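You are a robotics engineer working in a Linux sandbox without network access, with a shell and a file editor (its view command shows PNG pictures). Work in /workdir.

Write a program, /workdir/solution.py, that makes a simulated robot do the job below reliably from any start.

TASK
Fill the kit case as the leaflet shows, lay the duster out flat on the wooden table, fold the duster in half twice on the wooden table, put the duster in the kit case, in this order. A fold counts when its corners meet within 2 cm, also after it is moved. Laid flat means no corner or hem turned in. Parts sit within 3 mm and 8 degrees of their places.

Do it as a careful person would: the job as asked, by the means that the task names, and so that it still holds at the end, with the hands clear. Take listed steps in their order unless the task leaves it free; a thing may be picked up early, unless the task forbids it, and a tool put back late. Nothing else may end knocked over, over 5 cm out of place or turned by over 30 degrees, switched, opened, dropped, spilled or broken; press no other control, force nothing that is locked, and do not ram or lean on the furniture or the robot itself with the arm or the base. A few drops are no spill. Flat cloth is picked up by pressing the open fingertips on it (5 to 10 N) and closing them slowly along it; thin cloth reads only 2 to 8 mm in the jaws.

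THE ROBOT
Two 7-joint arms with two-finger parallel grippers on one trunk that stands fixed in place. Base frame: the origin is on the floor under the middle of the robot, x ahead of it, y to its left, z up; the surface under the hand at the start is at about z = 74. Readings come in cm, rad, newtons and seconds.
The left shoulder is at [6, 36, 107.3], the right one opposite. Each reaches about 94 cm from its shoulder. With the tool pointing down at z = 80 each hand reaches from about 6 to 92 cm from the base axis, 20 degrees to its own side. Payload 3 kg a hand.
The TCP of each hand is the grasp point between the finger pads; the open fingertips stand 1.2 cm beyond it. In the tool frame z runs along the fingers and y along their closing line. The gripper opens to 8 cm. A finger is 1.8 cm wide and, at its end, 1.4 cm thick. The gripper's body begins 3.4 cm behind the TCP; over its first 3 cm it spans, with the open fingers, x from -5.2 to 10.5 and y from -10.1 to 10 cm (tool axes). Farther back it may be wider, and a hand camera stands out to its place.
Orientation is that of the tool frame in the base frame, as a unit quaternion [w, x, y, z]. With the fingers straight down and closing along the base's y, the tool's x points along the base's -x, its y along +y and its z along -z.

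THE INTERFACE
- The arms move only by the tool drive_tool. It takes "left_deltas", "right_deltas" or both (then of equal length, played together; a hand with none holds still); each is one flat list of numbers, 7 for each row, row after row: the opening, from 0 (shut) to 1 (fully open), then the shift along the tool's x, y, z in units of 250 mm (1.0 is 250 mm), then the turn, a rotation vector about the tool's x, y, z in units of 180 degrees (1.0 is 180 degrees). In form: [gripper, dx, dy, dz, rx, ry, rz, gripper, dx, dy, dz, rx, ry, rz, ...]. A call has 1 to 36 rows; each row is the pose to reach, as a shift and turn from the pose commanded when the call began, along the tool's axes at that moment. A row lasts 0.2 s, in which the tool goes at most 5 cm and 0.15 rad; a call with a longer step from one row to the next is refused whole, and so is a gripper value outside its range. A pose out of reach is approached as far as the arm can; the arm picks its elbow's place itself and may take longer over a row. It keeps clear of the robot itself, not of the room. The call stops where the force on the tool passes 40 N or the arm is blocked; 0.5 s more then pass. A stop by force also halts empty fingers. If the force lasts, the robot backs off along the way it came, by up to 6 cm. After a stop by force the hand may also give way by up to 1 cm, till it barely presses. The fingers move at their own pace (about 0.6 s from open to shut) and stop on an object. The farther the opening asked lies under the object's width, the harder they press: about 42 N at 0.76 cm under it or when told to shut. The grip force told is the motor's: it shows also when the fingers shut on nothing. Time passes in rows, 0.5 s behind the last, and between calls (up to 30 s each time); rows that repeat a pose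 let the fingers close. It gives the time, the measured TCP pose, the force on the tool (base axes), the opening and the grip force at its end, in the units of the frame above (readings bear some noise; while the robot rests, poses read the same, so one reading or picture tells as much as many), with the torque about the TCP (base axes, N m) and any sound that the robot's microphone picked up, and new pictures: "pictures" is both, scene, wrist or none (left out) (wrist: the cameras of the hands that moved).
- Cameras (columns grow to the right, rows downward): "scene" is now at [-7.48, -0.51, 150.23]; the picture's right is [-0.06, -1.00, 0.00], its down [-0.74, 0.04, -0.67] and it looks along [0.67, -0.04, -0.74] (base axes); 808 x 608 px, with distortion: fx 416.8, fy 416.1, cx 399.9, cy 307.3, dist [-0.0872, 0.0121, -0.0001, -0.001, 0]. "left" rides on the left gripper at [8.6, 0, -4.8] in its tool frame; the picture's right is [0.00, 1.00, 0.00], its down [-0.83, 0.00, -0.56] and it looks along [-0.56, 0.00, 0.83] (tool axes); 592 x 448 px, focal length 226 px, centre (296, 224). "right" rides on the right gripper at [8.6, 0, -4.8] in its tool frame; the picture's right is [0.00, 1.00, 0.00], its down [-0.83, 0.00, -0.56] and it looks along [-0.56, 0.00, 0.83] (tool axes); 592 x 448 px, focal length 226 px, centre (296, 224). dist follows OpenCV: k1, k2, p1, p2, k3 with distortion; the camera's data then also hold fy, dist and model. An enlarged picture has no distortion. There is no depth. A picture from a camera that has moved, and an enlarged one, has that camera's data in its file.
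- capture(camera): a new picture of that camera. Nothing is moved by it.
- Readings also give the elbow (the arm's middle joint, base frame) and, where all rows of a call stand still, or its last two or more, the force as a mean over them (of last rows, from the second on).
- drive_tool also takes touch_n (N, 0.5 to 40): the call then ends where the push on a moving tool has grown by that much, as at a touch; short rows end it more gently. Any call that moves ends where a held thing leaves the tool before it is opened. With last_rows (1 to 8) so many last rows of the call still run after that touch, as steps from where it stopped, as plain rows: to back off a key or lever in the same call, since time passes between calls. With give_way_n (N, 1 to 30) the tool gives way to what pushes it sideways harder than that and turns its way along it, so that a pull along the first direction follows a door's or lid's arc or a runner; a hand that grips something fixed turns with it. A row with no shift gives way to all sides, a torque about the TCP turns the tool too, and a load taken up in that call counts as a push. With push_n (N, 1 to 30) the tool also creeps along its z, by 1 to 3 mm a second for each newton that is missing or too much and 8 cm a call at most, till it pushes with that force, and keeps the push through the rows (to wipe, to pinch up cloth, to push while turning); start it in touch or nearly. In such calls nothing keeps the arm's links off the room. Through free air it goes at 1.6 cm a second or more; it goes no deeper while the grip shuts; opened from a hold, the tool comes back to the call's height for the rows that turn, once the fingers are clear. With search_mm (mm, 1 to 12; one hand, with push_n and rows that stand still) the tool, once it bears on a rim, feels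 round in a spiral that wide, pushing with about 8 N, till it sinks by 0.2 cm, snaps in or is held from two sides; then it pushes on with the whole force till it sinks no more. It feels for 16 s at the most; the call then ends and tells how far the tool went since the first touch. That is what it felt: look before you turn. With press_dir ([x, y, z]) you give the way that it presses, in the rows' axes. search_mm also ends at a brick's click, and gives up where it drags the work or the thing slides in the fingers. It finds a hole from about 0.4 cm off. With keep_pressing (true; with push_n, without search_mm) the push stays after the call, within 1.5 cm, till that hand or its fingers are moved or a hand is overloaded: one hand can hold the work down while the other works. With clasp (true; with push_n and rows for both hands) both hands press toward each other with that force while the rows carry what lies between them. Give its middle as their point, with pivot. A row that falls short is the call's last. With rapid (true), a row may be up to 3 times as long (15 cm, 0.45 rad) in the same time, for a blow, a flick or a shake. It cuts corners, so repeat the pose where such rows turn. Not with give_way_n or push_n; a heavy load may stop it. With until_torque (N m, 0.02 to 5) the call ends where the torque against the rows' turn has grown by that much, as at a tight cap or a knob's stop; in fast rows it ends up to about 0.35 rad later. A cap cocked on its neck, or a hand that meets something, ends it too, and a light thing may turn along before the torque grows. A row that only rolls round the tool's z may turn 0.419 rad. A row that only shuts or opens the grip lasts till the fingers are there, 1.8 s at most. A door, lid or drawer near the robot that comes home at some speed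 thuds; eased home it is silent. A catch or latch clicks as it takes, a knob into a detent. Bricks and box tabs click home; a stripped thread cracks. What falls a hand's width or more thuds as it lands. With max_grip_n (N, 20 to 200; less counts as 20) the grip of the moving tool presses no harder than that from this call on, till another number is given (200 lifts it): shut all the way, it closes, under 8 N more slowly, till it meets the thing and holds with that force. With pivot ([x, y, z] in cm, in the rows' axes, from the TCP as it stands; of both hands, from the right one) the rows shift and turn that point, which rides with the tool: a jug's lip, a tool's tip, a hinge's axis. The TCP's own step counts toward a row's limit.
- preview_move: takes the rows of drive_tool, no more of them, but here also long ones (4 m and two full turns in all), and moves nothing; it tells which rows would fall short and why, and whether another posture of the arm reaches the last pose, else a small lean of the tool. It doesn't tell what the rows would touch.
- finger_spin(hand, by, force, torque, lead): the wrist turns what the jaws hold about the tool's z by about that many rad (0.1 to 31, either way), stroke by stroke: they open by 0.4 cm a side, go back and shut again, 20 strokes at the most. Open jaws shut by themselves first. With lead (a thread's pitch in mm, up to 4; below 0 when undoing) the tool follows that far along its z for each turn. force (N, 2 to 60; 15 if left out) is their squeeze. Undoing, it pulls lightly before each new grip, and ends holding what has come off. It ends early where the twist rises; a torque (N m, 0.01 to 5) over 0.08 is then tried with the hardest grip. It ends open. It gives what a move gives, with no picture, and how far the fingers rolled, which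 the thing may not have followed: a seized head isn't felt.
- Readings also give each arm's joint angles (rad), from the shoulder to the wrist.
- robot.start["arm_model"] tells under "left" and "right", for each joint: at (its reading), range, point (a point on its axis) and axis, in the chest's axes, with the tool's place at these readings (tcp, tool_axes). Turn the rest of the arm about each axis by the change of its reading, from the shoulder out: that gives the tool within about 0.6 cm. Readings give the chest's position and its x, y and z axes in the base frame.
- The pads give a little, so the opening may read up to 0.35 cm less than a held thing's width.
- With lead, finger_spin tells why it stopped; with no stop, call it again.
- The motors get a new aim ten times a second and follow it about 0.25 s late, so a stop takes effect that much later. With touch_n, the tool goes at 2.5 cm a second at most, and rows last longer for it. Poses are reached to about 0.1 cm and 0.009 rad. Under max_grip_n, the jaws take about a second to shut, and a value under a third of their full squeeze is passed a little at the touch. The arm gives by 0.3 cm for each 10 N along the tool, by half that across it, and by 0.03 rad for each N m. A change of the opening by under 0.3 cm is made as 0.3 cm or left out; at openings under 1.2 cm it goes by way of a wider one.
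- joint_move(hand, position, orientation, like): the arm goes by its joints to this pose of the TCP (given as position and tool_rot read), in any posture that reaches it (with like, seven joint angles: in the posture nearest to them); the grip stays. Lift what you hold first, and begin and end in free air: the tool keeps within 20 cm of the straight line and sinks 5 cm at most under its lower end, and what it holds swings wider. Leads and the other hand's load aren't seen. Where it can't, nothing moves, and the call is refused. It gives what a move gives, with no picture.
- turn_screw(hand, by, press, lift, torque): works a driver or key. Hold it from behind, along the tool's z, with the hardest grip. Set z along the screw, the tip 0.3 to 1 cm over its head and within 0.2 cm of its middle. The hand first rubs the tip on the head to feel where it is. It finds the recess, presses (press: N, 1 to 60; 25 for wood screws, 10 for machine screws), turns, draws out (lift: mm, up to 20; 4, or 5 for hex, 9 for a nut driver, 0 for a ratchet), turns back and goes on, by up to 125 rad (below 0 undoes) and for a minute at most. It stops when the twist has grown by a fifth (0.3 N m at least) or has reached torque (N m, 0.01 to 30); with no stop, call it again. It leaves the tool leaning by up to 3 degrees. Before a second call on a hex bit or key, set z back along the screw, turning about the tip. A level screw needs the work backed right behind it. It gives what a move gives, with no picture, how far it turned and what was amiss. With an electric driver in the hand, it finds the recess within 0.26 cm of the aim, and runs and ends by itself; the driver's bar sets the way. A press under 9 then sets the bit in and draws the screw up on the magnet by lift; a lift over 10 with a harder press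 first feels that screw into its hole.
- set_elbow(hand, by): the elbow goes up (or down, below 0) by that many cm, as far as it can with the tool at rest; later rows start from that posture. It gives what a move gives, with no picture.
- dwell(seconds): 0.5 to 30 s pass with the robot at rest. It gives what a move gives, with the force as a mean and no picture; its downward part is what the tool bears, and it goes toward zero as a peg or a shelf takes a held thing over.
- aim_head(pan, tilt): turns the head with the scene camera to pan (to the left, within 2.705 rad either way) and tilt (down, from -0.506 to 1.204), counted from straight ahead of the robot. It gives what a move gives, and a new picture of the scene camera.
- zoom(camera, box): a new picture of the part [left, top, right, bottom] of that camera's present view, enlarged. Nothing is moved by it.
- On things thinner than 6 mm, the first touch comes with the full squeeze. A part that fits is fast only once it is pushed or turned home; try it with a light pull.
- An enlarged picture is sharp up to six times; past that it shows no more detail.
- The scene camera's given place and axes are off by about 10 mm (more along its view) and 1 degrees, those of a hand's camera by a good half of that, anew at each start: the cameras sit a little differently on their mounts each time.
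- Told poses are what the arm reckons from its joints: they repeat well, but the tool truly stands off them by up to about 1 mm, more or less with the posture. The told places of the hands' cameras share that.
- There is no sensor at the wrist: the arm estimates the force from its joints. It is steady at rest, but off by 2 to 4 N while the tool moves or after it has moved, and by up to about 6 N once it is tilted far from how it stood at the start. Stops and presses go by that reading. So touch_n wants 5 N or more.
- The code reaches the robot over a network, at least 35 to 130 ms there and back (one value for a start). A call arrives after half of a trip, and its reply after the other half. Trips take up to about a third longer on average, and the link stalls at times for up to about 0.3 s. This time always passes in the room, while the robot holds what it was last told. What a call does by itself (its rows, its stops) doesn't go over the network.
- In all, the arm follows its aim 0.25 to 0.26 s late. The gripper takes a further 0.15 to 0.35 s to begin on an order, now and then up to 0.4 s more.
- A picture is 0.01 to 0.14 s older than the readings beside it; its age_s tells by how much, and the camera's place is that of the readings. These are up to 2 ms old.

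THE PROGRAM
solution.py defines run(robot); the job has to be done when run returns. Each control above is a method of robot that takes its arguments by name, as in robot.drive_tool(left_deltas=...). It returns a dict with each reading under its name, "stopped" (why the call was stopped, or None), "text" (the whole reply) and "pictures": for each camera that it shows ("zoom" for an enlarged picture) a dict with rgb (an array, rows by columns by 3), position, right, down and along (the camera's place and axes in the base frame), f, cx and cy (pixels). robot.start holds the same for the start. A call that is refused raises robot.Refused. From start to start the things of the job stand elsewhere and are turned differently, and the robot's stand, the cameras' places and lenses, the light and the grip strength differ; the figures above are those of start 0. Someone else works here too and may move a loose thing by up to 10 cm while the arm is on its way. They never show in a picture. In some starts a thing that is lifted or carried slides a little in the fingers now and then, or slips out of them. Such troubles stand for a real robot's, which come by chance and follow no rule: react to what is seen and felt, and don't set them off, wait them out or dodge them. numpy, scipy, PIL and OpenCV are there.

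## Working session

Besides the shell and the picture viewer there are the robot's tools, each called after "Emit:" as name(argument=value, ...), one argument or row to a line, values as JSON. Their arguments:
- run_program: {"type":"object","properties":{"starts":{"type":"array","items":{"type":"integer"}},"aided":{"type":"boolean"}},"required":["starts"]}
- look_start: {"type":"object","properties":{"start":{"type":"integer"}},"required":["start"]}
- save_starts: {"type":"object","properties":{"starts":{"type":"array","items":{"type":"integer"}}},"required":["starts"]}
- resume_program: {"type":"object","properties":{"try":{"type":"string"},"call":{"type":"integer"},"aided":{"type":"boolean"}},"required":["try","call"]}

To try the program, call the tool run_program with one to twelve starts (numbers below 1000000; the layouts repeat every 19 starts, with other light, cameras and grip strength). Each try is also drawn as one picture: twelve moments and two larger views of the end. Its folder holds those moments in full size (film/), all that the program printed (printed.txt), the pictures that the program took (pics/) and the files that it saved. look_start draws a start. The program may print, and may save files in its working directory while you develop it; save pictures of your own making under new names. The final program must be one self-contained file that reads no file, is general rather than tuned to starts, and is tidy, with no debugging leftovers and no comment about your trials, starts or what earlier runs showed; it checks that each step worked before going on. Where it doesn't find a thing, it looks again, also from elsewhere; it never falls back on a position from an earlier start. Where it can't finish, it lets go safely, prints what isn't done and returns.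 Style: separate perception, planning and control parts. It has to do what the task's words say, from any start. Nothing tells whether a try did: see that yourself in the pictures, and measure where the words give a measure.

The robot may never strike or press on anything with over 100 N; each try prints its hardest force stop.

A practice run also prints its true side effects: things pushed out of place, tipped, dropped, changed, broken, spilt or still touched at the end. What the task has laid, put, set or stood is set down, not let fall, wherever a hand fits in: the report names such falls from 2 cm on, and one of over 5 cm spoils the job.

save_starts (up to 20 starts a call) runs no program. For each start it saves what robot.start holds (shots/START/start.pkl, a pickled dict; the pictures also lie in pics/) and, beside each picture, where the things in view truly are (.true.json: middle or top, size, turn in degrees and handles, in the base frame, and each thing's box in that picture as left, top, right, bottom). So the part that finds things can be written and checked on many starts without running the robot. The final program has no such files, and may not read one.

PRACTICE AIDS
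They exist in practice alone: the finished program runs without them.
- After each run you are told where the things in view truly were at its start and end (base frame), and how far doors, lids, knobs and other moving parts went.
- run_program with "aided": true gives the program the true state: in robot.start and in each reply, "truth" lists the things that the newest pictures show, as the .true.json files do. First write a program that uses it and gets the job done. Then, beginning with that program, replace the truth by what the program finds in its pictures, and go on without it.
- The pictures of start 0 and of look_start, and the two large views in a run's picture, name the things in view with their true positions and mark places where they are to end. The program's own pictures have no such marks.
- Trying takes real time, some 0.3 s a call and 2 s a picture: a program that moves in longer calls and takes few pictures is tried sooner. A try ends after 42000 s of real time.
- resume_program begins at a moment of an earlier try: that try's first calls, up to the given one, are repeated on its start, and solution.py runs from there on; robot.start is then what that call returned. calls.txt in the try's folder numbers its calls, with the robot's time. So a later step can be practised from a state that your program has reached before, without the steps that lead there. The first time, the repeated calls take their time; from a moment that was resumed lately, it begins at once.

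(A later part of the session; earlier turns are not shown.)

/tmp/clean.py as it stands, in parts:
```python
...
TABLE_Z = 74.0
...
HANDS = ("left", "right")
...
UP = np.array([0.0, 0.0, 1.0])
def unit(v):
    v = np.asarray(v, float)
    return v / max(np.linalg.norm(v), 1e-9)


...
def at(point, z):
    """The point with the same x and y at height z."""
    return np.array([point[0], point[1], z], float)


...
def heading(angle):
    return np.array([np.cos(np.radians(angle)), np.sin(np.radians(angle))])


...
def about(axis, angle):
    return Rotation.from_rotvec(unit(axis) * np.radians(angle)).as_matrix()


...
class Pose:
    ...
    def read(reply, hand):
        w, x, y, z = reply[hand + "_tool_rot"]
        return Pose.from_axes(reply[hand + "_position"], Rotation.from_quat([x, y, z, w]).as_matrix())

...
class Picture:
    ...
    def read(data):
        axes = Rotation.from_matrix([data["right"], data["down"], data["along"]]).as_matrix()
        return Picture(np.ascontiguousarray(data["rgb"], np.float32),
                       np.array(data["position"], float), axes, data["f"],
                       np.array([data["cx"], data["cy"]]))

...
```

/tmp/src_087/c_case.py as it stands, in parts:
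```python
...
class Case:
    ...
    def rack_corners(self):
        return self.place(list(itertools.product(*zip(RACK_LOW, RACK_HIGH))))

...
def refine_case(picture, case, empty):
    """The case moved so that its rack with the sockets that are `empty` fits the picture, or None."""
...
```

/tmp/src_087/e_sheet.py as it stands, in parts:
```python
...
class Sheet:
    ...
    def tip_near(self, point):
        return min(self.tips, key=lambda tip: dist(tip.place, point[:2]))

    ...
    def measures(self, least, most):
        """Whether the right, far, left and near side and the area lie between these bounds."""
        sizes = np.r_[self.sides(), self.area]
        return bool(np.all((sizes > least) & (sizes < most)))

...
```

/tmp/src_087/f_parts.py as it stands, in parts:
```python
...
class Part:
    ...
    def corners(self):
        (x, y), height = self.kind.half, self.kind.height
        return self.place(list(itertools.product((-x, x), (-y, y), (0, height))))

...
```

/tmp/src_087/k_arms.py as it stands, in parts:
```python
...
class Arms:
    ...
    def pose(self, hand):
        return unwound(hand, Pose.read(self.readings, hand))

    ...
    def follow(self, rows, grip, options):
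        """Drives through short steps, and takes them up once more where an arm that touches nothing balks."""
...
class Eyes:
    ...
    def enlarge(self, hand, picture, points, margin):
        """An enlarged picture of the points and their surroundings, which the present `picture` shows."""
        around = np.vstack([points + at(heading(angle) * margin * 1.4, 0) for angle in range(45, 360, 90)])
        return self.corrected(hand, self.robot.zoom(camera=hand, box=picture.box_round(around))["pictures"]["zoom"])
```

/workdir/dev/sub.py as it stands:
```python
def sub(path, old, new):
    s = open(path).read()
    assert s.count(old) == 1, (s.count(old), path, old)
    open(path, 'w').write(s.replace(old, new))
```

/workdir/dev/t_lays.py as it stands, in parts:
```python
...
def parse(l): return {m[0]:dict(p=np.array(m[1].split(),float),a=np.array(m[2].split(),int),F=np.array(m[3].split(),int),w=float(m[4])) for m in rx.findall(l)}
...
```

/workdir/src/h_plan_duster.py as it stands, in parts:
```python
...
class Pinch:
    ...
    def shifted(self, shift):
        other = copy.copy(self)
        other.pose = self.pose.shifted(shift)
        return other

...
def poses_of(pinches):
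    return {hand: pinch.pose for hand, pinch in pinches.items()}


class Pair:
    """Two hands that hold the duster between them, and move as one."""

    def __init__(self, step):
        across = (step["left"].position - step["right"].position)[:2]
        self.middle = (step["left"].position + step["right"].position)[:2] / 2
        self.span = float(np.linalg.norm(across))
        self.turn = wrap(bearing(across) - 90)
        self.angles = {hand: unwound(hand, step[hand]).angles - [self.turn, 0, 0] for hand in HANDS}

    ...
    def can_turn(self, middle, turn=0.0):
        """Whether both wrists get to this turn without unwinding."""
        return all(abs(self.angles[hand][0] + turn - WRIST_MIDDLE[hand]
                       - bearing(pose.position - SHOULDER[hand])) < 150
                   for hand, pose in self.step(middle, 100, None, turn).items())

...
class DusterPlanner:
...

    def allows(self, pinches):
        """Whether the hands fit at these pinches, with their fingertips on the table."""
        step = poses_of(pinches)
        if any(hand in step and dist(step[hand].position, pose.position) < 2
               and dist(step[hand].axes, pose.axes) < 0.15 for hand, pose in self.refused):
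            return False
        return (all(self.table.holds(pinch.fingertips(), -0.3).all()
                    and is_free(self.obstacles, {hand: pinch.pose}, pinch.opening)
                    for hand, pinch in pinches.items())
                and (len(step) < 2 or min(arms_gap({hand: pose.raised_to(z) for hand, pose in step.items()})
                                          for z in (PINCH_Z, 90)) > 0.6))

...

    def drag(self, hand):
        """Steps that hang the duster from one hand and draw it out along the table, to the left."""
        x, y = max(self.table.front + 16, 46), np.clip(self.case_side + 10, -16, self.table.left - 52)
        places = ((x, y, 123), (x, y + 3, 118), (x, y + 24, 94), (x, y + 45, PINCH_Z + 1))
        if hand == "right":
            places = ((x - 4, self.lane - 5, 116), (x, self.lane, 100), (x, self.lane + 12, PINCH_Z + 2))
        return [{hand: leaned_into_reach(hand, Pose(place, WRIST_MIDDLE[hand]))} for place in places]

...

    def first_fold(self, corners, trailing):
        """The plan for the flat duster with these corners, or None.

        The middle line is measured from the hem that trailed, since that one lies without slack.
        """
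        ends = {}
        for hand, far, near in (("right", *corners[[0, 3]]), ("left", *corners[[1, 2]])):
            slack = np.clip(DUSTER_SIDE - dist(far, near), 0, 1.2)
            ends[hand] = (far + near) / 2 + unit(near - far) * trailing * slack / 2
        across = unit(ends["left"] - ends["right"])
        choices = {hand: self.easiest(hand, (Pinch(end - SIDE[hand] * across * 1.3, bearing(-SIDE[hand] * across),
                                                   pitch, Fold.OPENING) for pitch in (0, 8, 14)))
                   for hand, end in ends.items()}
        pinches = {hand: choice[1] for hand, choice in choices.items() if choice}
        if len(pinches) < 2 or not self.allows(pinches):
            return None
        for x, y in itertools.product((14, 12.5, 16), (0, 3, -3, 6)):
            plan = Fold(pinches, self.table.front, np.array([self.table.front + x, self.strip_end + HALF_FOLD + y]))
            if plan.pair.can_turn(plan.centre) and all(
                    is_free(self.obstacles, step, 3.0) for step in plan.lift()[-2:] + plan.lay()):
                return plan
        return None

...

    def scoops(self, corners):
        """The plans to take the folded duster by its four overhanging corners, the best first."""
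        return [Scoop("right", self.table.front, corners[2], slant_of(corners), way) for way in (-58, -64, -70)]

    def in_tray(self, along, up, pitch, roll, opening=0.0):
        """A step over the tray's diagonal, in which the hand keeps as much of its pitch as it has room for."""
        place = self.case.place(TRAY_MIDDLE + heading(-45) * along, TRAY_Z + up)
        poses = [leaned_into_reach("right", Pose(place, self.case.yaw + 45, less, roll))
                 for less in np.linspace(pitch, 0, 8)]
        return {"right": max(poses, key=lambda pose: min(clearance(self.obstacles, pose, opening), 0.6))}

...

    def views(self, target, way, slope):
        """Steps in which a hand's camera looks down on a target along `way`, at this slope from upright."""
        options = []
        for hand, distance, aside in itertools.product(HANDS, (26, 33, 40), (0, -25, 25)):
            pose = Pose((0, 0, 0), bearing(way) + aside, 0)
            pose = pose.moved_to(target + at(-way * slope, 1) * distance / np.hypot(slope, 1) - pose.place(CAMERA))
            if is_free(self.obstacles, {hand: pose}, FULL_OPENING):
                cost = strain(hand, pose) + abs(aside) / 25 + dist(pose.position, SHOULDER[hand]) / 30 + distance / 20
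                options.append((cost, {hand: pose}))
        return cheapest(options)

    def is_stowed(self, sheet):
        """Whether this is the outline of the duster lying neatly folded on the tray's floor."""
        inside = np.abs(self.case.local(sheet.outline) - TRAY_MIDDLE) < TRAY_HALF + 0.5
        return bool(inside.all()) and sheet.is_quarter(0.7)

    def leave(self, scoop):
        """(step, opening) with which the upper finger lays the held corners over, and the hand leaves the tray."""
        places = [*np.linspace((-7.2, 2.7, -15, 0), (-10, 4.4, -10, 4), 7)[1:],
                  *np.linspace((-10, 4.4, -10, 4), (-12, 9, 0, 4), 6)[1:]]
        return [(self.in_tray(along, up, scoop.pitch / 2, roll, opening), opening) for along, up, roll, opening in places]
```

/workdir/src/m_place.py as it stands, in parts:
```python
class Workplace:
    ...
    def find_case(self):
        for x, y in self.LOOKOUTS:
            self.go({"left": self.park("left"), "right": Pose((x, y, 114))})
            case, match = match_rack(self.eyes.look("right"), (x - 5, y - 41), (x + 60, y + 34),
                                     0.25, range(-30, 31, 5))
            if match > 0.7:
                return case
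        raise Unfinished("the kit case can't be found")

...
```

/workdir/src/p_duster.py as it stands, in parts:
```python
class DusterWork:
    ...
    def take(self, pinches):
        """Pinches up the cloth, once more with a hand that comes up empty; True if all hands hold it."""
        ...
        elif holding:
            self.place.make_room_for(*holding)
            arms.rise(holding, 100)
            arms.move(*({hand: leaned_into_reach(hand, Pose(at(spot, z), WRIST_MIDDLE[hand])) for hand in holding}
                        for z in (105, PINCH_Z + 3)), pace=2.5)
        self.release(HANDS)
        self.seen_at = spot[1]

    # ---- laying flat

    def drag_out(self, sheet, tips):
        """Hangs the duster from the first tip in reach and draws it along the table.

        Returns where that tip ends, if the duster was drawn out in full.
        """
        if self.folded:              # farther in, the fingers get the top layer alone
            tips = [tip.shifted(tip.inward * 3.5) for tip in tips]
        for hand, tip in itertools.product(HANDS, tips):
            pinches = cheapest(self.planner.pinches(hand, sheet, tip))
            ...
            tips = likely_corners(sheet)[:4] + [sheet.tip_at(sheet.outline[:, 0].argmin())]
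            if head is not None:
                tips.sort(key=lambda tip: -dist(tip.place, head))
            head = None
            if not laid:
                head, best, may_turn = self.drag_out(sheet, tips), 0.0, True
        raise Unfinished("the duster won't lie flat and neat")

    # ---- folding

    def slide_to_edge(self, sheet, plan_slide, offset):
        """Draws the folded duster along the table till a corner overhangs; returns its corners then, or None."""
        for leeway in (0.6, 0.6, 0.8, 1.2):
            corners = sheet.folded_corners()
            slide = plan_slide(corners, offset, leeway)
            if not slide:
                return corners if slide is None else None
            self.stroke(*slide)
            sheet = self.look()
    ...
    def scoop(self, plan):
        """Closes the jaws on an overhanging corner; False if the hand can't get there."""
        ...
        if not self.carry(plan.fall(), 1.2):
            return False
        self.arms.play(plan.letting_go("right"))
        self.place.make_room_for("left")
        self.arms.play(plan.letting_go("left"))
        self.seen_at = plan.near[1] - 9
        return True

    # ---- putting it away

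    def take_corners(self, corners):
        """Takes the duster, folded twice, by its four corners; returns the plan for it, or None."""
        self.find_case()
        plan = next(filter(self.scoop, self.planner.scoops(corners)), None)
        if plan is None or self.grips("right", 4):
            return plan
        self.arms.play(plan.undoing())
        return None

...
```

```bash
cd /workdir; cat src/c_case.py src/f_parts.py
```

```text
# The kit case, measured from its middle: x runs from the tray to the rack of sockets.
RACK_Z = TABLE_Z + 4.0
SOCKET_Z = TABLE_Z + 1.4
CASE_HALF = np.array([15.0, 10.8])
RIM_Z = TABLE_Z + 2.6
TRAY_MIDDLE = np.array([-4.3, 0.0])
TRAY_HALF = np.array([10.2, 10.3])
TRAY_Z = TABLE_Z + 0.4
ROW_X = 11.23
HOLES = {"bottle": (8.2, 1.65), "tube": (4.1, 1.25), "tin": (-0.3, 1.95), "brush": (-4.5, 1.0)}
SLOT = (np.array([ROW_X, -8.4]), np.array([2.95, 0.9]))
LABEL = (np.array([7.38, 0.0]), np.array([0.66, 4.5]))
RACK_LOW, RACK_HIGH = np.array([6.23, -10.4]), np.array([14.5, 10.4])


class Case:
    def __init__(self, x, y, yaw):
        self.middle, self.yaw = np.array([x, y]), yaw

    def place(self, local, z=RACK_Z):
        local = np.asarray(local, float)[..., :2]
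        flat = self.middle + local @ about(UP, self.yaw)[:2, :2].T
        return np.concatenate([flat, np.full_like(flat[..., :1], z)], -1)

    def local(self, points):
        return (np.asarray(points, float)[..., :2] - self.middle) @ about(UP, self.yaw)[:2, :2]

    def socket(self, name, z=RACK_Z):
        return self.place([ROW_X, HOLES[name][0]] if name in HOLES else SLOT[0], z)

    def floor(self, place):
        """The height of what lies under a place."""
        local = self.local(place)
        return TABLE_Z if np.any(np.abs(local) > CASE_HALF) else TRAY_Z if local[0] < RACK_LOW[0] else RACK_Z

    def rack_corners(self):
        return self.place(list(itertools.product(*zip(RACK_LOW, RACK_HIGH))))

    def dark_things(self):
        """The corners of the walls, of the rack's face and of the sockets."""
        (x, y), ring = CASE_HALF, np.array([heading(angle) for angle in range(0, 360, 30)])
        square = np.array(list(itertools.product((-1, 1), repeat=2)))
        walls = [((side * x, 0), (0.5, y)) for side in (-1, 1)] + [((0, side * y), (x, 0.5)) for side in (-1, 1)]
        return ([np.vstack([self.place(middle + square * half, z) for z in (TABLE_Z, RIM_Z)]) for middle, half in walls]
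                + [np.vstack([self.place(RACK_LOW * [1, side], z) for z in (TRAY_Z, RACK_Z) for side in (-1, 1)])]
                + [self.place([ROW_X, y] + ring * (radius + 0.2)) for y, radius in HOLES.values()]
                + [self.place(SLOT[0] + square * (SLOT[1] + 0.2))])

    def edges(self, names):
        """Points on the edges of the named sockets, the label and the rack; normals point to the bright side."""
        points, normals = [], []
        ring = np.array([heading(a) for a in range(0, 360, 10)])
        for name in names:
            if name in HOLES:
                points.append([ROW_X, HOLES[name][0]] + HOLES[name][1] * ring)
                normals.append(ring)
        for (middle, half), sign in [(LABEL, -1)] + [(SLOT, 1)] * ("cartridge" in names):
            for normal in (heading(a) for a in range(0, 360, 90)):
                spread = np.linspace(-0.8, 0.8, 10)[:, None] * perp(normal)
                points.append(middle + (normal + spread) * half)
                normals.append(np.tile(sign * normal, (10, 1)))
        points.append(np.linspace((RACK_LOW[0], -9.0), (RACK_LOW[0], 9.0), 20))
        normals.append(np.tile([1.0, 0.0], (20, 1)))
        return self.place(np.vstack(points)), Case(0, 0, self.yaw).place(np.vstack(normals), 0)


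ALL_SOCKETS = (*HOLES, "cartridge")


def match_model(plan, image, model, low, high, yaws):
    """The case at which a model of its area from `low` to `high` best matches an image, and the match."""
    best, cell = (-1.0, None), plan.cell
    for yaw in yaws:
        frame = Case(0, 0, yaw)
        corners = frame.place(list(itertools.product(*zip(low, high))))[:, :2]
        origin = corners.min(0)
        spans = (np.arange(a, b, cell) for a, b in zip(origin, corners.max(0)))
        local = frame.local(np.stack(np.meshgrid(*spans, indexing="ij"), -1))
        inside = np.all((local > low) & (local < high), axis=-1)
        scores = cv2.matchTemplate(np.float32(image), np.float32(model(local)), cv2.TM_CCOEFF_NORMED,
                                   mask=np.float32(inside))
        scores[~np.isfinite(scores) | (scores > 1)] = 0
        if scores.max() > best[0]:
            shift = np.array(np.unravel_index(scores.argmax(), scores.shape)) * cell
            best = (float(scores.max()), Case(*(plan.low + shift - origin), yaw))
    return best[1], best[0]


def rack_shades(local):
    shades = np.full(local.shape[:2], 0.5)
    for y, radius in HOLES.values():
        shades[np.linalg.norm(local - [ROW_X, y], axis=-1) < radius] = 0.15
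    for (middle, half), shade in ((SLOT, 0.15), (LABEL, 0.7)):
        shades[np.all(np.abs(local - middle) < half, axis=-1)] = shade
    return shades


def match_rack(picture, low, high, cell, yaws):
    """The case whose empty rack best matches the picture between `low` and `high`, and the match."""
    plan = Plan(picture, low, high, RACK_Z, cell)
    return match_model(plan, brightness(plan.rgb), rack_shades, RACK_LOW, RACK_HIGH, yaws)


def match_outline(picture, case):
    """The case near the given one whose grey outline best stands out from the wood, and the match."""
    plan = Plan(picture, case.middle - 32, case.middle + 32, RIM_Z, 0.2)
    grey = np.where(plan.seen, np.clip(blueness(plan.rgb), -0.25, -0.05), -0.15)
    return match_model(plan, grey, lambda local: np.all(np.abs(local) < CASE_HALF, axis=-1),
                       -CASE_HALF - 1.5, CASE_HALF + 1.5, case.yaw + np.arange(-30, 31, 2))


def edge_misfit(picture, points, traced):
    """How far (cm) the model's points lie from the edges traced for them."""
    pixels, across, scale, strength = traced
    misfit = ((picture.project(points) - pixels) * across).sum(1) / scale
    return misfit[strength > 0.25 * np.percentile(strength, 70)]


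def trace_rack(picture, guess):
    """The edges of the empty rack in a picture whose camera is only roughly known."""
    corners = guess.rack_corners()[:, :2]
    case, score = match_rack(picture, corners.min(0) - 4, corners.max(0) + 4, 0.12, [guess.yaw])
    if score < 0.6:
        return None
    points, normals = case.edges(ALL_SOCKETS)
    grey, mount = brightness(picture.rgb), np.zeros(6)
    for reach in (0.6, 0.3, 0.2):
        traced = trace_edges(picture.remounted(mount), grey, points, normals, reach)
        mount = optimize.least_squares(
            lambda m: np.r_[edge_misfit(picture.remounted(m), points, traced) / 0.02,
                            m / [3, 3, 3, 0.1, 0.1, 0.1]], mount, loss="soft_l1").x
    return traced


def calibrate(views, guess, fixed=False):
    """The camera's mount and the case's place from (picture, traced edges) of several poses.

    With `fixed`, the case is known to stand at `guess`. Also returns the typical misfit in cm.
    """
    start = np.array([*guess.middle, guess.yaw])
    leeway = np.r_[[0.5] * 3, [0.012] * 3, [0.01] * 3 if fixed else [5.0] * 3]

    def misfits(q):
        points = Case(*(start + q[6:])).edges(ALL_SOCKETS)[0]
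        return np.concatenate([edge_misfit(picture.remounted(q[:6]), points, traced)
                               for picture, traced in views])

    q = optimize.least_squares(lambda q: np.r_[misfits(q) / 0.1, q / leeway], np.zeros(9),
                               loss="soft_l1", x_scale=leeway).x
    return q[:6], Case(*(start + q[6:])), float(np.median(np.abs(misfits(q))))


def refine_case(picture, case, empty):
    """The case moved so that its rack with the sockets that are `empty` fits the picture, or None."""
    grey, leeway = brightness(picture.rgb), np.array([1.0, 1.0, 1.0])
    for reach in (0.6, 0.3, 0.15):
        traced = trace_edges(picture, grey, *case.edges(empty), reach)
        if np.count_nonzero(traced[3]) < 25:
            return None

        def moved(q):
            turned = Case(*case.middle, case.yaw + q[2])
            return Case(*(case.middle + q[:2] + (case.socket("tin") - turned.socket("tin"))[:2]), turned.yaw)

        fit = optimize.least_squares(
            lambda q: np.r_[edge_misfit(picture, moved(q).edges(empty)[0], traced) / (reach / 7), q / leeway],
            np.zeros(3), loss="cauchy")
        case = moved(fit.x)
    return case if np.median(np.abs(fit.fun)) < 2.5 else None


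class Kind:
    """A part of the kit: its size, the heights at which it may be taken, and its bands of colour.

    A band is (colour, lower height, upper height, half width); the part is sought by the first.
    Where the bands don't tell its ends apart, marks (colour, height) do.
    """

    def __init__(self, name, half, height, grips, bands, marks=()):
        self.name, self.half, self.height, self.grips = name, np.array(half), height, grips
        self.bands, self.marks, self.round = bands, marks, half[0] == half[1]

    def section(self, half_width):
        """Points round a band, and the outward normals there."""
        if self.round:
            normals = np.array([at(heading(angle), 0) for angle in range(0, 360, 12)])
            return normals * half_width, normals
        normals = np.repeat([at(heading(angle), 0) for angle in range(0, 360, 90)], 7, axis=0)
        along = np.cross(UP, normals) * np.tile(np.linspace(-0.97, 0.97, 7), 4)[:, None]
        return (normals + along) * [half_width, self.half[1], 0], normals


# In the order of the leaflet's steps.
KINDS = [Kind("bottle", (1.55, 1.55), 8.6, (5.8, 6.2),
              [("red", 6.65, 8.45, 0.87), ("red", 4.8, 5.8, 1.55), ("white", 0.0, 4.8, 1.55)]),
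         Kind("tube", (1.2, 1.2), 8.6, (6.0, 7.4),
              [("green", 5.25, 8.4, 1.22), ("white", 0.55, 5.25, 1.2), ("green", 0.0, 0.55, 1.2)]),
         Kind("tin", (1.85, 1.85), 5.6, (4.4, 5.0),
              [("yellow", 3.05, 5.6, 1.87), ("white", 0.65, 3.05, 1.85), ("yellow", 0.0, 0.65, 1.85)]),
         Kind("brush", (0.95, 0.95), 7.6, (4.7, 5.2),
              [("black", 0.0, 4.75, 0.92), (None, 5.75, 7.15, 0.88)], [("white", 5.25), ("brown", 6.6)]),
         Kind("cartridge", (2.9, 0.85), 6.6, (4.6, 5.7),
              [("orange", 0.1, 6.4, 2.9)], [("white", 4.8), ("orange", 1.6)])]


class Part:
    """A part, with the place of its foot and its axes; the last of them runs from its foot to its top."""

    def __init__(self, kind, foot, axes):
        self.kind, self.foot, self.axes = kind, np.array(foot, float), axes
        self.tilt = float(np.degrees(np.arccos(np.clip(axes[2, 2], -1, 1))))
        self.middle = self.place([0, 0, kind.height / 2])

    def place(self, local):
        return self.foot + np.asarray(local, float) @ self.axes.T

    def corners(self):
        (x, y), height = self.kind.half, self.kind.height
        return self.place(list(itertools.product((-x, x), (-y, y), (0, height))))

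    def width(self, way):
        return 2 * self.kind.half[0] if self.kind.round else float(np.ptp(self.corners() @ way))

    def shifted(self, shift):
        return Part(self.kind, self.foot + shift, self.axes)

    def turned(self, turn, pivot):
        return Part(self.kind, pivot + turn @ (self.foot - pivot), turn @ self.axes)

    def gripped(self, pose):
        """The part as it lies between the pads when the hand has closed on it."""
        closing, axis = pose.axes[:, 1], self.axes[:, 2]
        part = self.turned(about(np.cross(closing, axis), np.degrees(np.arcsin(closing @ axis))), pose.position)
        return part.shifted(closing * (closing @ (pose.position - part.foot)))

    def carried(self, before, after):
        """The part after the hand that holds it has gone from one pose to another."""
        return self.turned(after.axes @ before.axes.T, before.position).shifted(after.position - before.position)

    def bring(self, pose, goal):
        """The pose to which the hand that holds the part must go to bring it to `goal`."""
        turn = goal.axes @ self.axes.T
        return Pose.from_axes(goal.foot + turn @ (pose.position - self.foot), turn @ pose.axes)

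    def marks(self, eye):
        """For each mark that shows from `eye`, its colour and points on it."""
        ring, out = self.kind.section(self.kind.half[0])
        shown = (out @ unit((eye - self.middle) @ self.axes) > 0.2) & (np.abs(ring[:, 0]) < 0.7 * self.kind.half[0])
        if not shown.any() or self.kind.round and self.tilt < 45:
            return []
        return [(colour, self.place(ring[shown] + UP * height)) for colour, height in self.kind.marks]

    def edges(self, eye):
        """For each band, points on its outline as seen from `eye` and normals that point out of it."""
        eye, outlines = (eye - self.foot) @ self.axes, []
        for _, low, high, half_width in self.kind.bands:
            ring, out = self.kind.section(half_width)
            facing = ((eye - ring) * out).sum(1) / np.linalg.norm((eye - ring)[:, :2], axis=1)
            pieces = []
            for z, way, is_end in ((low, -1, low < 0.2), (high, 1, high > self.kind.height - 0.5)):
                far = is_end and (eye[2] - z) * way > 0
                shown = facing < 0.1 if far else facing > 0.15
                pieces.append((ring[shown] + UP * z, np.cross(UP, out[shown]), out[shown] if far else way * UP))
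            heights = np.outer(np.arange(low + 0.35, high - 0.2, 0.45), UP)
            aside = unit(np.cross(UP, eye))
            if self.kind.round:
                toward = min(half_width / np.linalg.norm(eye[:2]), 0.9)
                ring = half_width * (np.outer([-1, 1], aside) * np.sqrt(1 - toward ** 2) + at(unit(eye[:2]), 0) * toward)
            angles = ring @ aside / ((eye - ring)[:, :2] @ unit(eye[:2]))
            pieces += [(ring[angles.argmin()] + heights, UP, -aside), (ring[angles.argmax()] + heights, UP, aside)]
            points, tangents, outward = (np.vstack([np.broadcast_to(piece[k], piece[0].shape) for piece in pieces])
                                         for k in range(3))
            normals = np.cross(tangents, points - eye)
            normals *= (np.sign((normals * outward).sum(1)) / np.linalg.norm(normals, axis=1))[:, None]
            outlines.append((self.place(points), normals @ self.axes.T))
        return outlines


# For each colour: its hues in glare and in shade, and how far off a hue no longer counts.
COLOURS = {"red": ((0.8, -0.14), (1.4, -0.1), 0.35), "green": ((-0.3, -0.33), (-0.8, -0.7), 0.4),
           "yellow": ((0.23, -0.8), (0.27, -2.5), 0.38), "orange": ((0.54, -0.42), (0.78, -1.1), 0.28),
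           "white": ((0.04, -0.1), (0.11, -0.17), 0.22), "brown": ((0.22, -0.33), (0.4, -0.55), 0.22)}
GLARE = 105                          # surroundings brighter than this make black look grey


def likeness(rgb, colour):
    """How like a colour the pixels are, from 0 to 1."""
    if colour == "black":
        return np.clip(np.log(70 / (brightness(rgb) + 1)) / 0.8, 0, 1)
    pale, deep, reach = (np.float32(value) for value in COLOURS[colour])
    off, way = hues(rgb) - pale, deep - pale
    off -= np.clip(off @ way / (way @ way), 0, 1)[..., None] * way
    return np.clip(1.2 * (1 - np.linalg.norm(off, axis=-1) / reach), 0, 1)


def colour_match(picture, part, shifts):
    """For each shift of the part, how well the edges of its bands part their colours from others."""
    steps = []
    for (colour, low, high, _), (points, normals) in zip(part.kind.bands, part.edges(picture.position)):
        if colour and high - low > 1:
            inside, outside = (picture.project(points + normals * out + shifts[:, None]) for out in (-0.28, 0.3))
            own, around = picture.sample(inside), picture.sample(outside)
            glare = np.maximum(np.median(brightness(around), axis=1) / GLARE, 1)[:, None, None]
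            steps.append((likeness(own / glare, colour) - likeness(around / glare, colour)) * picture.shows(outside))
    marks = [likeness(picture.sample(picture.project(points + shifts[:, None])), colour)
             for colour, points in part.marks(picture.position)]
    return np.hstack(steps).mean(1) * (0.6 + 0.4 * np.hstack(marks).mean(1) if marks else 1)


def best_match(picture, parts, shifts):
    """The part that matches the picture best after one of the shifts, and its match."""
    matches = np.array([colour_match(picture, part, shifts) for part in parts])
    which, shift = np.unravel_index(matches.argmax(), matches.shape)
    return parts[which].shifted(shifts[shift]), float(matches.max())


def grid(step, *spans):
    """All sums of multiples of `step` along the spans, which reach both ways."""
    lines = [np.outer(np.arange(-int(length / step), int(length / step) + 1) * step, unit(span))
             for span in spans for length in [np.linalg.norm(span)]]
    return np.array([sum(shifts) for shifts in itertools.product(*lines)])


def fit_part(picture, part, turn):
    """The part, slid on its floor and turned by about `turn` degrees at most, so that its edges fit the picture."""
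    for reach in (0.4, 0.25, 0.15):
        points, normals = (np.vstack(arrays) for arrays in zip(*part.edges(picture.position)))
        pixels, across, scale, strength = trace_edges(picture, picture.rgb, points, normals, reach, signed=False)
        local = (points - part.foot) @ part.axes

        def moved(q):
            return part.turned(about(UP, q[2] * turn), part.middle).shifted(at(q / 2, 0))

        def misfit(q):
            off = ((picture.project(moved(q).place(local)) - pixels) * across).sum(1) / scale
            return np.r_[off * np.clip(strength / 8, 0, 1) / (reach / 4), q]

        part = moved(optimize.least_squares(misfit, np.zeros(3), loss="cauchy").x)
    return part


def attitudes(kind, lying):
    """The part at the origin, in the attitudes in which it may rest there."""
    if not lying:
        return [Part(kind, np.zeros(3), about(UP, yaw)) for yaw in range(0, 1 if kind.round else 180, 10)]
    parts = [Part(kind, np.zeros(3), about(UP, yaw) @ about([1, 0, 0], 90) @ about(UP, spin))
             for yaw in range(0, 360, 12) for spin in ((0,) if kind.round else (0, 90))]
    return [part.shifted(UP * part.width(UP) / 2 - part.place([0, 0, np.mean(kind.bands[0][1:3])])) for part in parts]


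def find_near(picture, expected, reach=1.5):
    """The part on its floor within `reach` cm of where it is expected, and how well it matches."""
    turn = 0 if expected.kind.round and expected.tilt < 45 else 15
    parts = [expected.turned(about(UP, angle), expected.middle) for angle in range(-turn, turn + 1, 5)]
    part, match = best_match(picture, parts, grid(0.2, (reach, 0, 0), (0, reach, 0)))
    return fit_part(picture, part, turn / 2), match


def find_part(picture, kind, table, case, lying=False):
    """The best match for a part that stands or lies on the table or in the tray, and how good it is."""
    colour, low, high, half_width = kind.bands[0]
    if colour == "black":
        picture = picture.painted(case.dark_things(), WOOD / 2)
    z = TABLE_Z + (kind.half[1] if lying else (low + high) / 2)
    plan = Plan(picture, (table.front, table.right), (table.back, table.left), z, 0.3)
    like = np.float32(likeness(plan.rgb, colour) * (plan.seen & ~table.hidden(picture.position, plan.places, z)))
    blobs = cv2.GaussianBlur(like, (0, 0), max(2.2, 1.2 * half_width)) - cv2.GaussianBlur(like, (0, 0), 12)
    peaks = (blobs == ndimage.maximum_filter(blobs, 13)) & (blobs > 0.025)
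    found = [(None, 0.0)]
    for place in plan.places[peaks][np.argsort(-blobs[peaks])[:6]]:
        on_rack = picture.on_level(picture.project(at(place, z)), z + RACK_Z - TABLE_Z)
        place = on_rack if case.floor(on_rack) == RACK_Z else place
        parts = [part.shifted(at(place, case.floor(place))) for part in attitudes(kind, lying)]
        found.append(best_match(picture, parts, grid(0.3, (2.7, 0, 0), (0, 2.7, 0))))
    part, match = max(found, key=lambda pair: pair[1])
    return find_near(picture, part, 0.3) if part else (None, 0.0)


def likeliest(pictures, parts):
    """The one of several guesses at a part on which the pictures agree most."""
    shifts = grid(0.25, (0.5, 0, 0), (0, 0.5, 0))
    return max(parts, key=lambda part: sum(colour_match(picture, part, shifts).max() for picture in pictures))
```

```bash
cd /workdir; cat src/*.py > /tmp/clean.py; python3 - <<'E'
import ast,re,collections
s=open('/tmp/clean.py').read(); t=ast.parse(s)
loads=collections.Counter(n.id for n in ast.walk(t) if isinstance(n,ast.Name) and isinstance(n.ctx,ast.Load))+collections.Counter(n.attr for n in ast.walk(t) if isinstance(n,ast.Attribute) and isinstance(n.ctx,ast.Load))
for n in ast.walk(t):
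    if isinstance(n,(ast.FunctionDef,ast.ClassDef)) and not loads[n.name] and not n.name.startswith('__'): print('unused def',n.name)
    if isinstance(n,ast.Attribute) and isinstance(n.ctx,ast.Store) and not loads[n.attr]: print('unused attr',n.attr)
    if isinstance(n,ast.FunctionDef):
        used={x.id for x in ast.walk(n) if isinstance(x,ast.Name) and isinstance(x.ctx,ast.Load)}
        for a in n.args.args:
            if a.arg not in used and a.arg!='self': print('unused arg',n.name,a.arg)
        for x in ast.walk(n):
            if isinstance(x,ast.Name) and isinstance(x.ctx,ast.Store) and x.id not in used and x.id!='_': print('unused local',n.name,x.id)
for n in t.body:
    if isinstance(n,ast.Assign):
        for x in ast.walk(n):
            if isinstance(x,ast.Name) and isinstance(x.ctx,ast.Store) and not loads[x.id]: print('unused const',x.id)
E
grep -n '.\{121,\}' src/*.py; df -h /workdir | tail -1; du -sh runs
```

```text
unused local find_part match
src/e_sheet.py:144:        return self.measures([16.1 - leeway] * 4 + [274 - 9 * leeway], np.add([17.3, 17.3, 17.6, 17.3, 292], leeway / 2))
src/f_parts.py:99:                ring = half_width * (np.outer([-1, 1], aside) * np.sqrt(1 - toward ** 2) + at(unit(eye[:2]), 0) * toward)
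src/h_plan_duster.py:203:        self.ends = [at(near + inward * (self.bite[0] - 0.95) - self.along * (self.bite[1] + 0.45), TABLE_Z + self.RELEASE),
src/h_plan_duster.py:362:        options = (pinches for pinches in options if Pair(poses_of(pinches)).can_turn((self.table.front + 14, self.lane)))
src/h_plan_duster.py:444:            pulls = {hand: np.array([way * max(way * shifts[k, 0], 0), shifts[k, 1], 0]) for hand, k in zip(HANDS, ends)}
src/h_plan_duster.py:481:        shifts = {hand: at(goal + about(UP, turn)[:2, :2] @ (site - corners[k]) - site, 0) for hand, site in sites.items()}
src/h_plan_duster.py:538:        return [(self.in_tray(along, up, scoop.pitch / 2, roll, opening), opening) for along, up, roll, opening in places]
src/k_arms.py:79:        return all(self.follow(rows[first:first + self.ROWS], grip, options) for first in range(0, len(rows), self.ROWS))
src/m_place.py:84:        case = match > 0.55 and refine_case(self.eyes.enlarge("right", picture, rough.rack_corners(), 1.0), rough, empty)
src/p_duster.py:271:                tips = [sheet.tip_near(tip.place + (stroke[2][:2] if stroke else 0)) for tip, stroke in zip(tips, strokes)]
src/p_duster.py:390:        return self.take({hand: pinch.shifted(at(heading(pinch.pose.yaw) * -0.5, 0)) for hand, pinch in crooked.items()})
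/dev/vda        252G   19G   63G  23% /
17G	runs
```

```bash
cd /workdir; python3 - <<'E'
exec(open('dev/sub.py').read())
sub('src/e_sheet.py','''        return self.measures([16.1 - leeway] * 4 + [274 - 9 * leeway], np.add([17.3, 17.3, 17.6, 17.3, 292], leeway / 2))
''','''        return self.measures([16.1 - leeway] * 4 + [274 - 9 * leeway],
                             np.add([17.3, 17.3, 17.6, 17.3, 292], leeway / 2))
''')
sub('src/f_parts.py','''                ring = half_width * (np.outer([-1, 1], aside) * np.sqrt(1 - toward ** 2) + at(unit(eye[:2]), 0) * toward)
''','''                ring = half_width * (np.outer([-1, 1], aside) * np.sqrt(1 - toward ** 2)
                                     + at(unit(eye[:2]), 0) * toward)
''')
sub('src/f_parts.py','''    part, match = max(found, key=lambda pair: pair[1])
''','''    part, _ = max(found, key=lambda pair: pair[1])
''')
p='src/h_plan_duster.py'
sub(p,'''        self.ends = [at(near + inward * (self.bite[0] - 0.95) - self.along * (self.bite[1] + 0.45), TABLE_Z + self.RELEASE),
                     at(far - inward * 2.5 - self.along * 4.1, TABLE_Z + 1.9)]
''','''        left = near + inward * (self.bite[0] - 0.95) - self.along * (self.bite[1] + 0.45)
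        right = far - inward * 2.5 - self.along * 4.1
        self.ends = [at(left, TABLE_Z + self.RELEASE), at(right, TABLE_Z + 1.9)]
''')
sub(p,'''        options = (pinches for pinches in options if Pair(poses_of(pinches)).can_turn((self.table.front + 14, self.lane)))
''','''        hang = (self.table.front + 14, self.lane)
        options = (pinches for pinches in options if Pair(poses_of(pinches)).can_turn(hang))
''')
sub(p,'''            pulls = {hand: np.array([way * max(way * shifts[k, 0], 0), shifts[k, 1], 0]) for hand, k in zip(HANDS, ends)}
            presses = {hand: self.stroke(hand, tips[k] - spokes[k] * 2.7, pulls[hand]) for hand, k in zip(HANDS, ends)}
''','''            ends = dict(zip(HANDS, ends))
            pulls = {hand: np.array([way * max(way * shifts[k, 0], 0), shifts[k, 1], 0]) for hand, k in ends.items()}
            presses = {hand: self.stroke(hand, tips[k] - spokes[k] * 2.7, pulls[hand]) for hand, k in ends.items()}
''')
sub(p,'''        shifts = {hand: at(goal + about(UP, turn)[:2, :2] @ (site - corners[k]) - site, 0) for hand, site in sites.items()}
''','''        shifts = {hand: at(goal + about(UP, turn)[:2, :2] @ (site - corners[k]) - site, 0)
                  for hand, site in sites.items()}
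''')
sub(p,'''        return [(self.in_tray(along, up, scoop.pitch / 2, roll, opening), opening) for along, up, roll, opening in places]
''','''        return [(self.in_tray(along, up, scoop.pitch / 2, roll, opening), opening)
                for along, up, roll, opening in places]
''')
sub('src/k_arms.py','''        return all(self.follow(rows[first:first + self.ROWS], grip, options) for first in range(0, len(rows), self.ROWS))
''','''        return all(self.follow(rows[first:first + self.ROWS], grip, options)
                   for first in range(0, len(rows), self.ROWS))
''')
sub('src/m_place.py','''        case = match > 0.55 and refine_case(self.eyes.enlarge("right", picture, rough.rack_corners(), 1.0), rough, empty)
''','''        if match <= 0.55:
            return False
        case = refine_case(self.eyes.enlarge("right", picture, rough.rack_corners(), 1.0), rough, empty)
''')
p='src/p_duster.py'
sub(p,'''                tips = [sheet.tip_near(tip.place + (stroke[2][:2] if stroke else 0)) for tip, stroke in zip(tips, strokes)]
''','''                tips = [sheet.tip_near(tip.place + (stroke[2][:2] if stroke else 0))
                        for tip, stroke in zip(tips, strokes)]
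''')
sub(p,'''        return self.take({hand: pinch.shifted(at(heading(pinch.pose.yaw) * -0.5, 0)) for hand, pinch in crooked.items()})
''','''        return self.take({hand: pinch.shifted(at(heading(pinch.pose.yaw) * -0.5, 0))
                          for hand, pinch in crooked.items()})
''')

def head(path, title):
    s=open(path).read().lstrip('\n'); open(path,'w').write('\n\n# ---- '+title+'\n\n'+s)
head('src/c_case.py','the kit case'); head('src/d_table.py','the table and the leaflet'); head('src/e_sheet.py','the duster'); head('src/f_parts.py','the parts of the kit')
head('src/h_plan_duster.py','plans for the duster'); head('src/i_plan_kit.py','plans for the parts of the kit')
sub('src/c_case.py','# The kit case, measured from its middle','# It is measured from its middle')
p='src/h_plan_duster.py'
sub(p,'    def allows(self, pinches):','    # ---- pinching\n\n    def allows(self, pinches):')
sub(p,'    def drag(self, hand):','    # ---- laying flat\n\n    def drag(self, hand):')
sub(p,'    def first_fold(self, corners, trailing):','    # ---- folding\n\n    def first_fold(self, corners, trailing):')
sub(p,'    def scoops(self, corners):','    # ---- putting it away\n\n    def scoops(self, corners):')
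s=open(p).read()
a=s.index('    def views(self, target'); b=s.index('    def is_stowed(self, sheet)'); c=s.index('    def leave(self, scoop)')
s=s[:a]+s[c:].rstrip('\n')+'\n\n    # ---- checking\n\n'+s[a:c].rstrip('\n')+'\n'
open(p,'w').write(s)
E
cat src/*.py > /tmp/clean.py; grep -c '.\{121,\}' /tmp/clean.py; python3 dev/t_smoke.py | head -3; diff <(cat /tmp/src_087/*.py) /tmp/clean.py | head -220
```

```text
0
25 -10.5 [True, True] [True, True]
   2 [-0.71  0.71] [[('right', array([28., 30., 91.]))], [('right', array([38., 16., 88.]))]]
   3 [-0.71 -0.71] [[('left', array([ 28., -18.,  91.]))], [('left', array([38., -4., 88.]))]]
233c233,235
< # The kit case, measured from its middle: x runs from the tray to the rack of sockets.
---
> # ---- the kit case
> 
> # It is measured from its middle: x runs from the tray to the rack of sockets.
403a406,407
> # ---- the table and the leaflet
> 
486a491,492
> # ---- the duster
> 
628c634,635
<         return self.measures([16.1 - leeway] * 4 + [274 - 9 * leeway], np.add([17.3, 17.3, 17.6, 17.3, 292], leeway / 2))
---
>         return self.measures([16.1 - leeway] * 4 + [274 - 9 * leeway],
>                              np.add([17.3, 17.3, 17.6, 17.3, 292], leeway / 2))
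663a671,672
> # ---- the parts of the kit
> 
760c769,770
<                 ring = half_width * (np.outer([-1, 1], aside) * np.sqrt(1 - toward ** 2) + at(unit(eye[:2]), 0) * toward)
---
>                 ring = half_width * (np.outer([-1, 1], aside) * np.sqrt(1 - toward ** 2)
>                                      + at(unit(eye[:2]), 0) * toward)
867c877
<     part, match = max(found, key=lambda pair: pair[1])
---
>     part, _ = max(found, key=lambda pair: pair[1])
1081a1092,1093
> # ---- plans for the duster
> 
1282,1283c1294,1296
<         self.ends = [at(near + inward * (self.bite[0] - 0.95) - self.along * (self.bite[1] + 0.45), TABLE_Z + self.RELEASE),
<                      at(far - inward * 2.5 - self.along * 4.1, TABLE_Z + 1.9)]
---
>         left = near + inward * (self.bite[0] - 0.95) - self.along * (self.bite[1] + 0.45)
>         right = far - inward * 2.5 - self.along * 4.1
>         self.ends = [at(left, TABLE_Z + self.RELEASE), at(right, TABLE_Z + 1.9)]
1359a1373,1374
>     # ---- pinching
> 
1397a1413,1414
>     # ---- laying flat
> 
1413,1414c1430,1433
<         pair = Pair(step)
<         for swing in np.sign(pair.turn) * np.array([0, -25, -45, -60, -75] if may_swing and abs(pair.turn) > 40 else [0]):
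---
>         pair, moves = Pair(step), [(0, 0)]
>         if may_swing and abs(pair.turn) > 40:
>             moves += itertools.product(np.sign(pair.turn) * np.array([-25, -45, -60, -75]), (1.0, 4.5))
>         for swing, stretch in moves:
1417c1436,1437
<                 spoke = heading(bearing(step[far].position - step[near].position) + swing) * min(pair.span + 1, 25)
---
>                 spoke = heading(bearing(step[far].position - step[near].position) + swing)
>                 spoke *= min(pair.span, 24) + stretch
1438c1458,1459
<         options = (pinches for pinches in options if Pair(poses_of(pinches)).can_turn((self.table.front + 14, self.lane)))
---
>         hang = (self.table.front + 14, self.lane)
>         options = (pinches for pinches in options if Pair(poses_of(pinches)).can_turn(hang))
1520,1521c1541,1543
<             pulls = {hand: np.array([way * max(way * shifts[k, 0], 0), shifts[k, 1], 0]) for hand, k in zip(HANDS, ends)}
<             presses = {hand: self.stroke(hand, tips[k] - spokes[k] * 2.7, pulls[hand]) for hand, k in zip(HANDS, ends)}
---
>             ends = dict(zip(HANDS, ends))
>             pulls = {hand: np.array([way * max(way * shifts[k, 0], 0), shifts[k, 1], 0]) for hand, k in ends.items()}
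>             presses = {hand: self.stroke(hand, tips[k] - spokes[k] * 2.7, pulls[hand]) for hand, k in ends.items()}
1525a1548,1549
>     # ---- folding
> 
1557c1581,1582
<         shifts = {hand: at(goal + about(UP, turn)[:2, :2] @ (site - corners[k]) - site, 0) for hand, site in sites.items()}
---
>         shifts = {hand: at(goal + about(UP, turn)[:2, :2] @ (site - corners[k]) - site, 0)
>                   for hand, site in sites.items()}
1577a1603,1604
>     # ---- putting it away
> 
1593a1621,1629
>     def leave(self, scoop):
>         """(step, opening) with which the upper finger lays the held corners over, and the hand leaves the tray."""
>         places = [*np.linspace((-7.2, 2.7, -15, 0), (-10, 4.4, -10, 4), 7)[1:],
>                   *np.linspace((-10, 4.4, -10, 4), (-12, 9, 0, 4), 6)[1:]]
>         return [(self.in_tray(along, up, scoop.pitch / 2, roll, opening), opening)
>                 for along, up, roll, opening in places]
> 
>     # ---- checking
> 
1610,1614d1645
<     def leave(self, scoop):
<         """(step, opening) with which the upper finger lays the held corners over, and the hand leaves the tray."""
<         places = [*np.linspace((-7.2, 2.7, -15, 0), (-10, 4.4, -10, 4), 7)[1:],
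<                   *np.linspace((-10, 4.4, -10, 4), (-12, 9, 0, 4), 6)[1:]]
<         return [(self.in_tray(along, up, scoop.pitch / 2, roll, opening), opening) for along, up, roll, opening in places]
1615a1647
> # ---- plans for the parts of the kit
1905c1937,1938
<         return all(self.follow(rows[first:first + self.ROWS], grip, options) for first in range(0, len(rows), self.ROWS))
---
>         return all(self.follow(rows[first:first + self.ROWS], grip, options)
>                    for first in range(0, len(rows), self.ROWS))
2090c2123,2125
<         case = match > 0.55 and refine_case(self.eyes.enlarge("right", picture, rough.rack_corners(), 1.0), rough, empty)
---
>         if match <= 0.55:
>             return False
>         case = refine_case(self.eyes.enlarge("right", picture, rough.rack_corners(), 1.0), rough, empty)
2485c2520,2521
<     def touch_down(self, hands):
---
>     def sweep_shut(self, hands):
>         """Lowers the open fingertips till they touch, and closes them without pressing."""
2487a2524
>         self.arms.jaws(hands, 0.0, 4, max_grip_n=200)
2501,2502c2538
<             self.touch_down(swept)
<             self.arms.jaws(swept, 0.0, 4, max_grip_n=200)
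---
>             self.sweep_shut(swept)
2640c2676,2677
<                 tips = [sheet.tip_near(tip.place + (stroke[2][:2] if stroke else 0)) for tip, stroke in zip(tips, strokes)]
---
>                 tips = [sheet.tip_near(tip.place + (stroke[2][:2] if stroke else 0))
>                         for tip, stroke in zip(tips, strokes)]
2650,2654c2687
<         """Presses fingertips on the cloth, and slides and turns them with it.
< 
<         A folded arm judders when it is made to keep a push, so it presses by its own give instead.
<         """
<         arms, poses = self.arms, poses_of(presses)
---
>         """Presses fingertips on the cloth, and slides and turns them with it."""
2656a2690
>         start = {hand: pose.shifted(UP * 0.45) for hand, pose in poses_of(presses).items()}
2658,2671c2692,2698
<         if not self.place.approach({hand: pose.shifted(UP * 0.45) for hand, pose in poses.items()}, openings, 81):
<             return
<         cramped = any(arm_stretch(hand, pose) < 36 for hand, pose in poses.items())
<         if cramped:
<             self.touch_down(presses)
<         longest = max(map(np.linalg.norm, shifts.values()))
<         shares = np.r_[np.zeros(6), np.linspace(0, 1, min(3 + int(max(longest / 0.7, abs(turn) / 2)), 30)), 1]
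<         rows = [{hand: pose.shifted(shifts[hand] * share - UP * 0.2 * cramped).turned(UP, turn * share)
<                  for hand, pose in arms.poses(presses).items()} for share in shares]
<         if cramped:
<             arms.send(rows, [openings] * len(rows))
<         else:
<             arms.press(rows, [openings] * len(rows), max(press.push for press in presses.values()))
<         arms.rise(presses, 81, pace=2.0)
---
>         if self.place.approach(start, openings, 81):
>             now, longest = self.arms.poses(presses), max(map(np.linalg.norm, shifts.values()))
>             shares = np.r_[np.zeros(6), np.linspace(0, 1, min(3 + int(max(longest / 0.7, abs(turn) / 2)), 29)), 1]
>             rows = [{hand: pose.shifted(shifts[hand] * share).turned(UP, turn * share) for hand, pose in now.items()}
>                     for share in shares]
>             self.arms.press(rows, [openings] * len(rows), max(press.push for press in presses.values()))
>             self.arms.rise(presses, 81, pace=2.0)
2769c2796,2797
<         return self.take({hand: pinch.shifted(at(heading(pinch.pose.yaw) * -0.5, 0)) for hand, pinch in crooked.items()})
---
>         return self.take({hand: pinch.shifted(at(heading(pinch.pose.yaw) * -0.5, 0))
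>                           for hand, pinch in crooked.items()})
2844c2872
<         return self.planner.is_stowed(sheet) and self.gap(sheet, 2, TRAY_Z) < 2.3
---
>         return self.planner.is_stowed(sheet) and self.gap(sheet, 2, TRAY_Z) < 2.2
```

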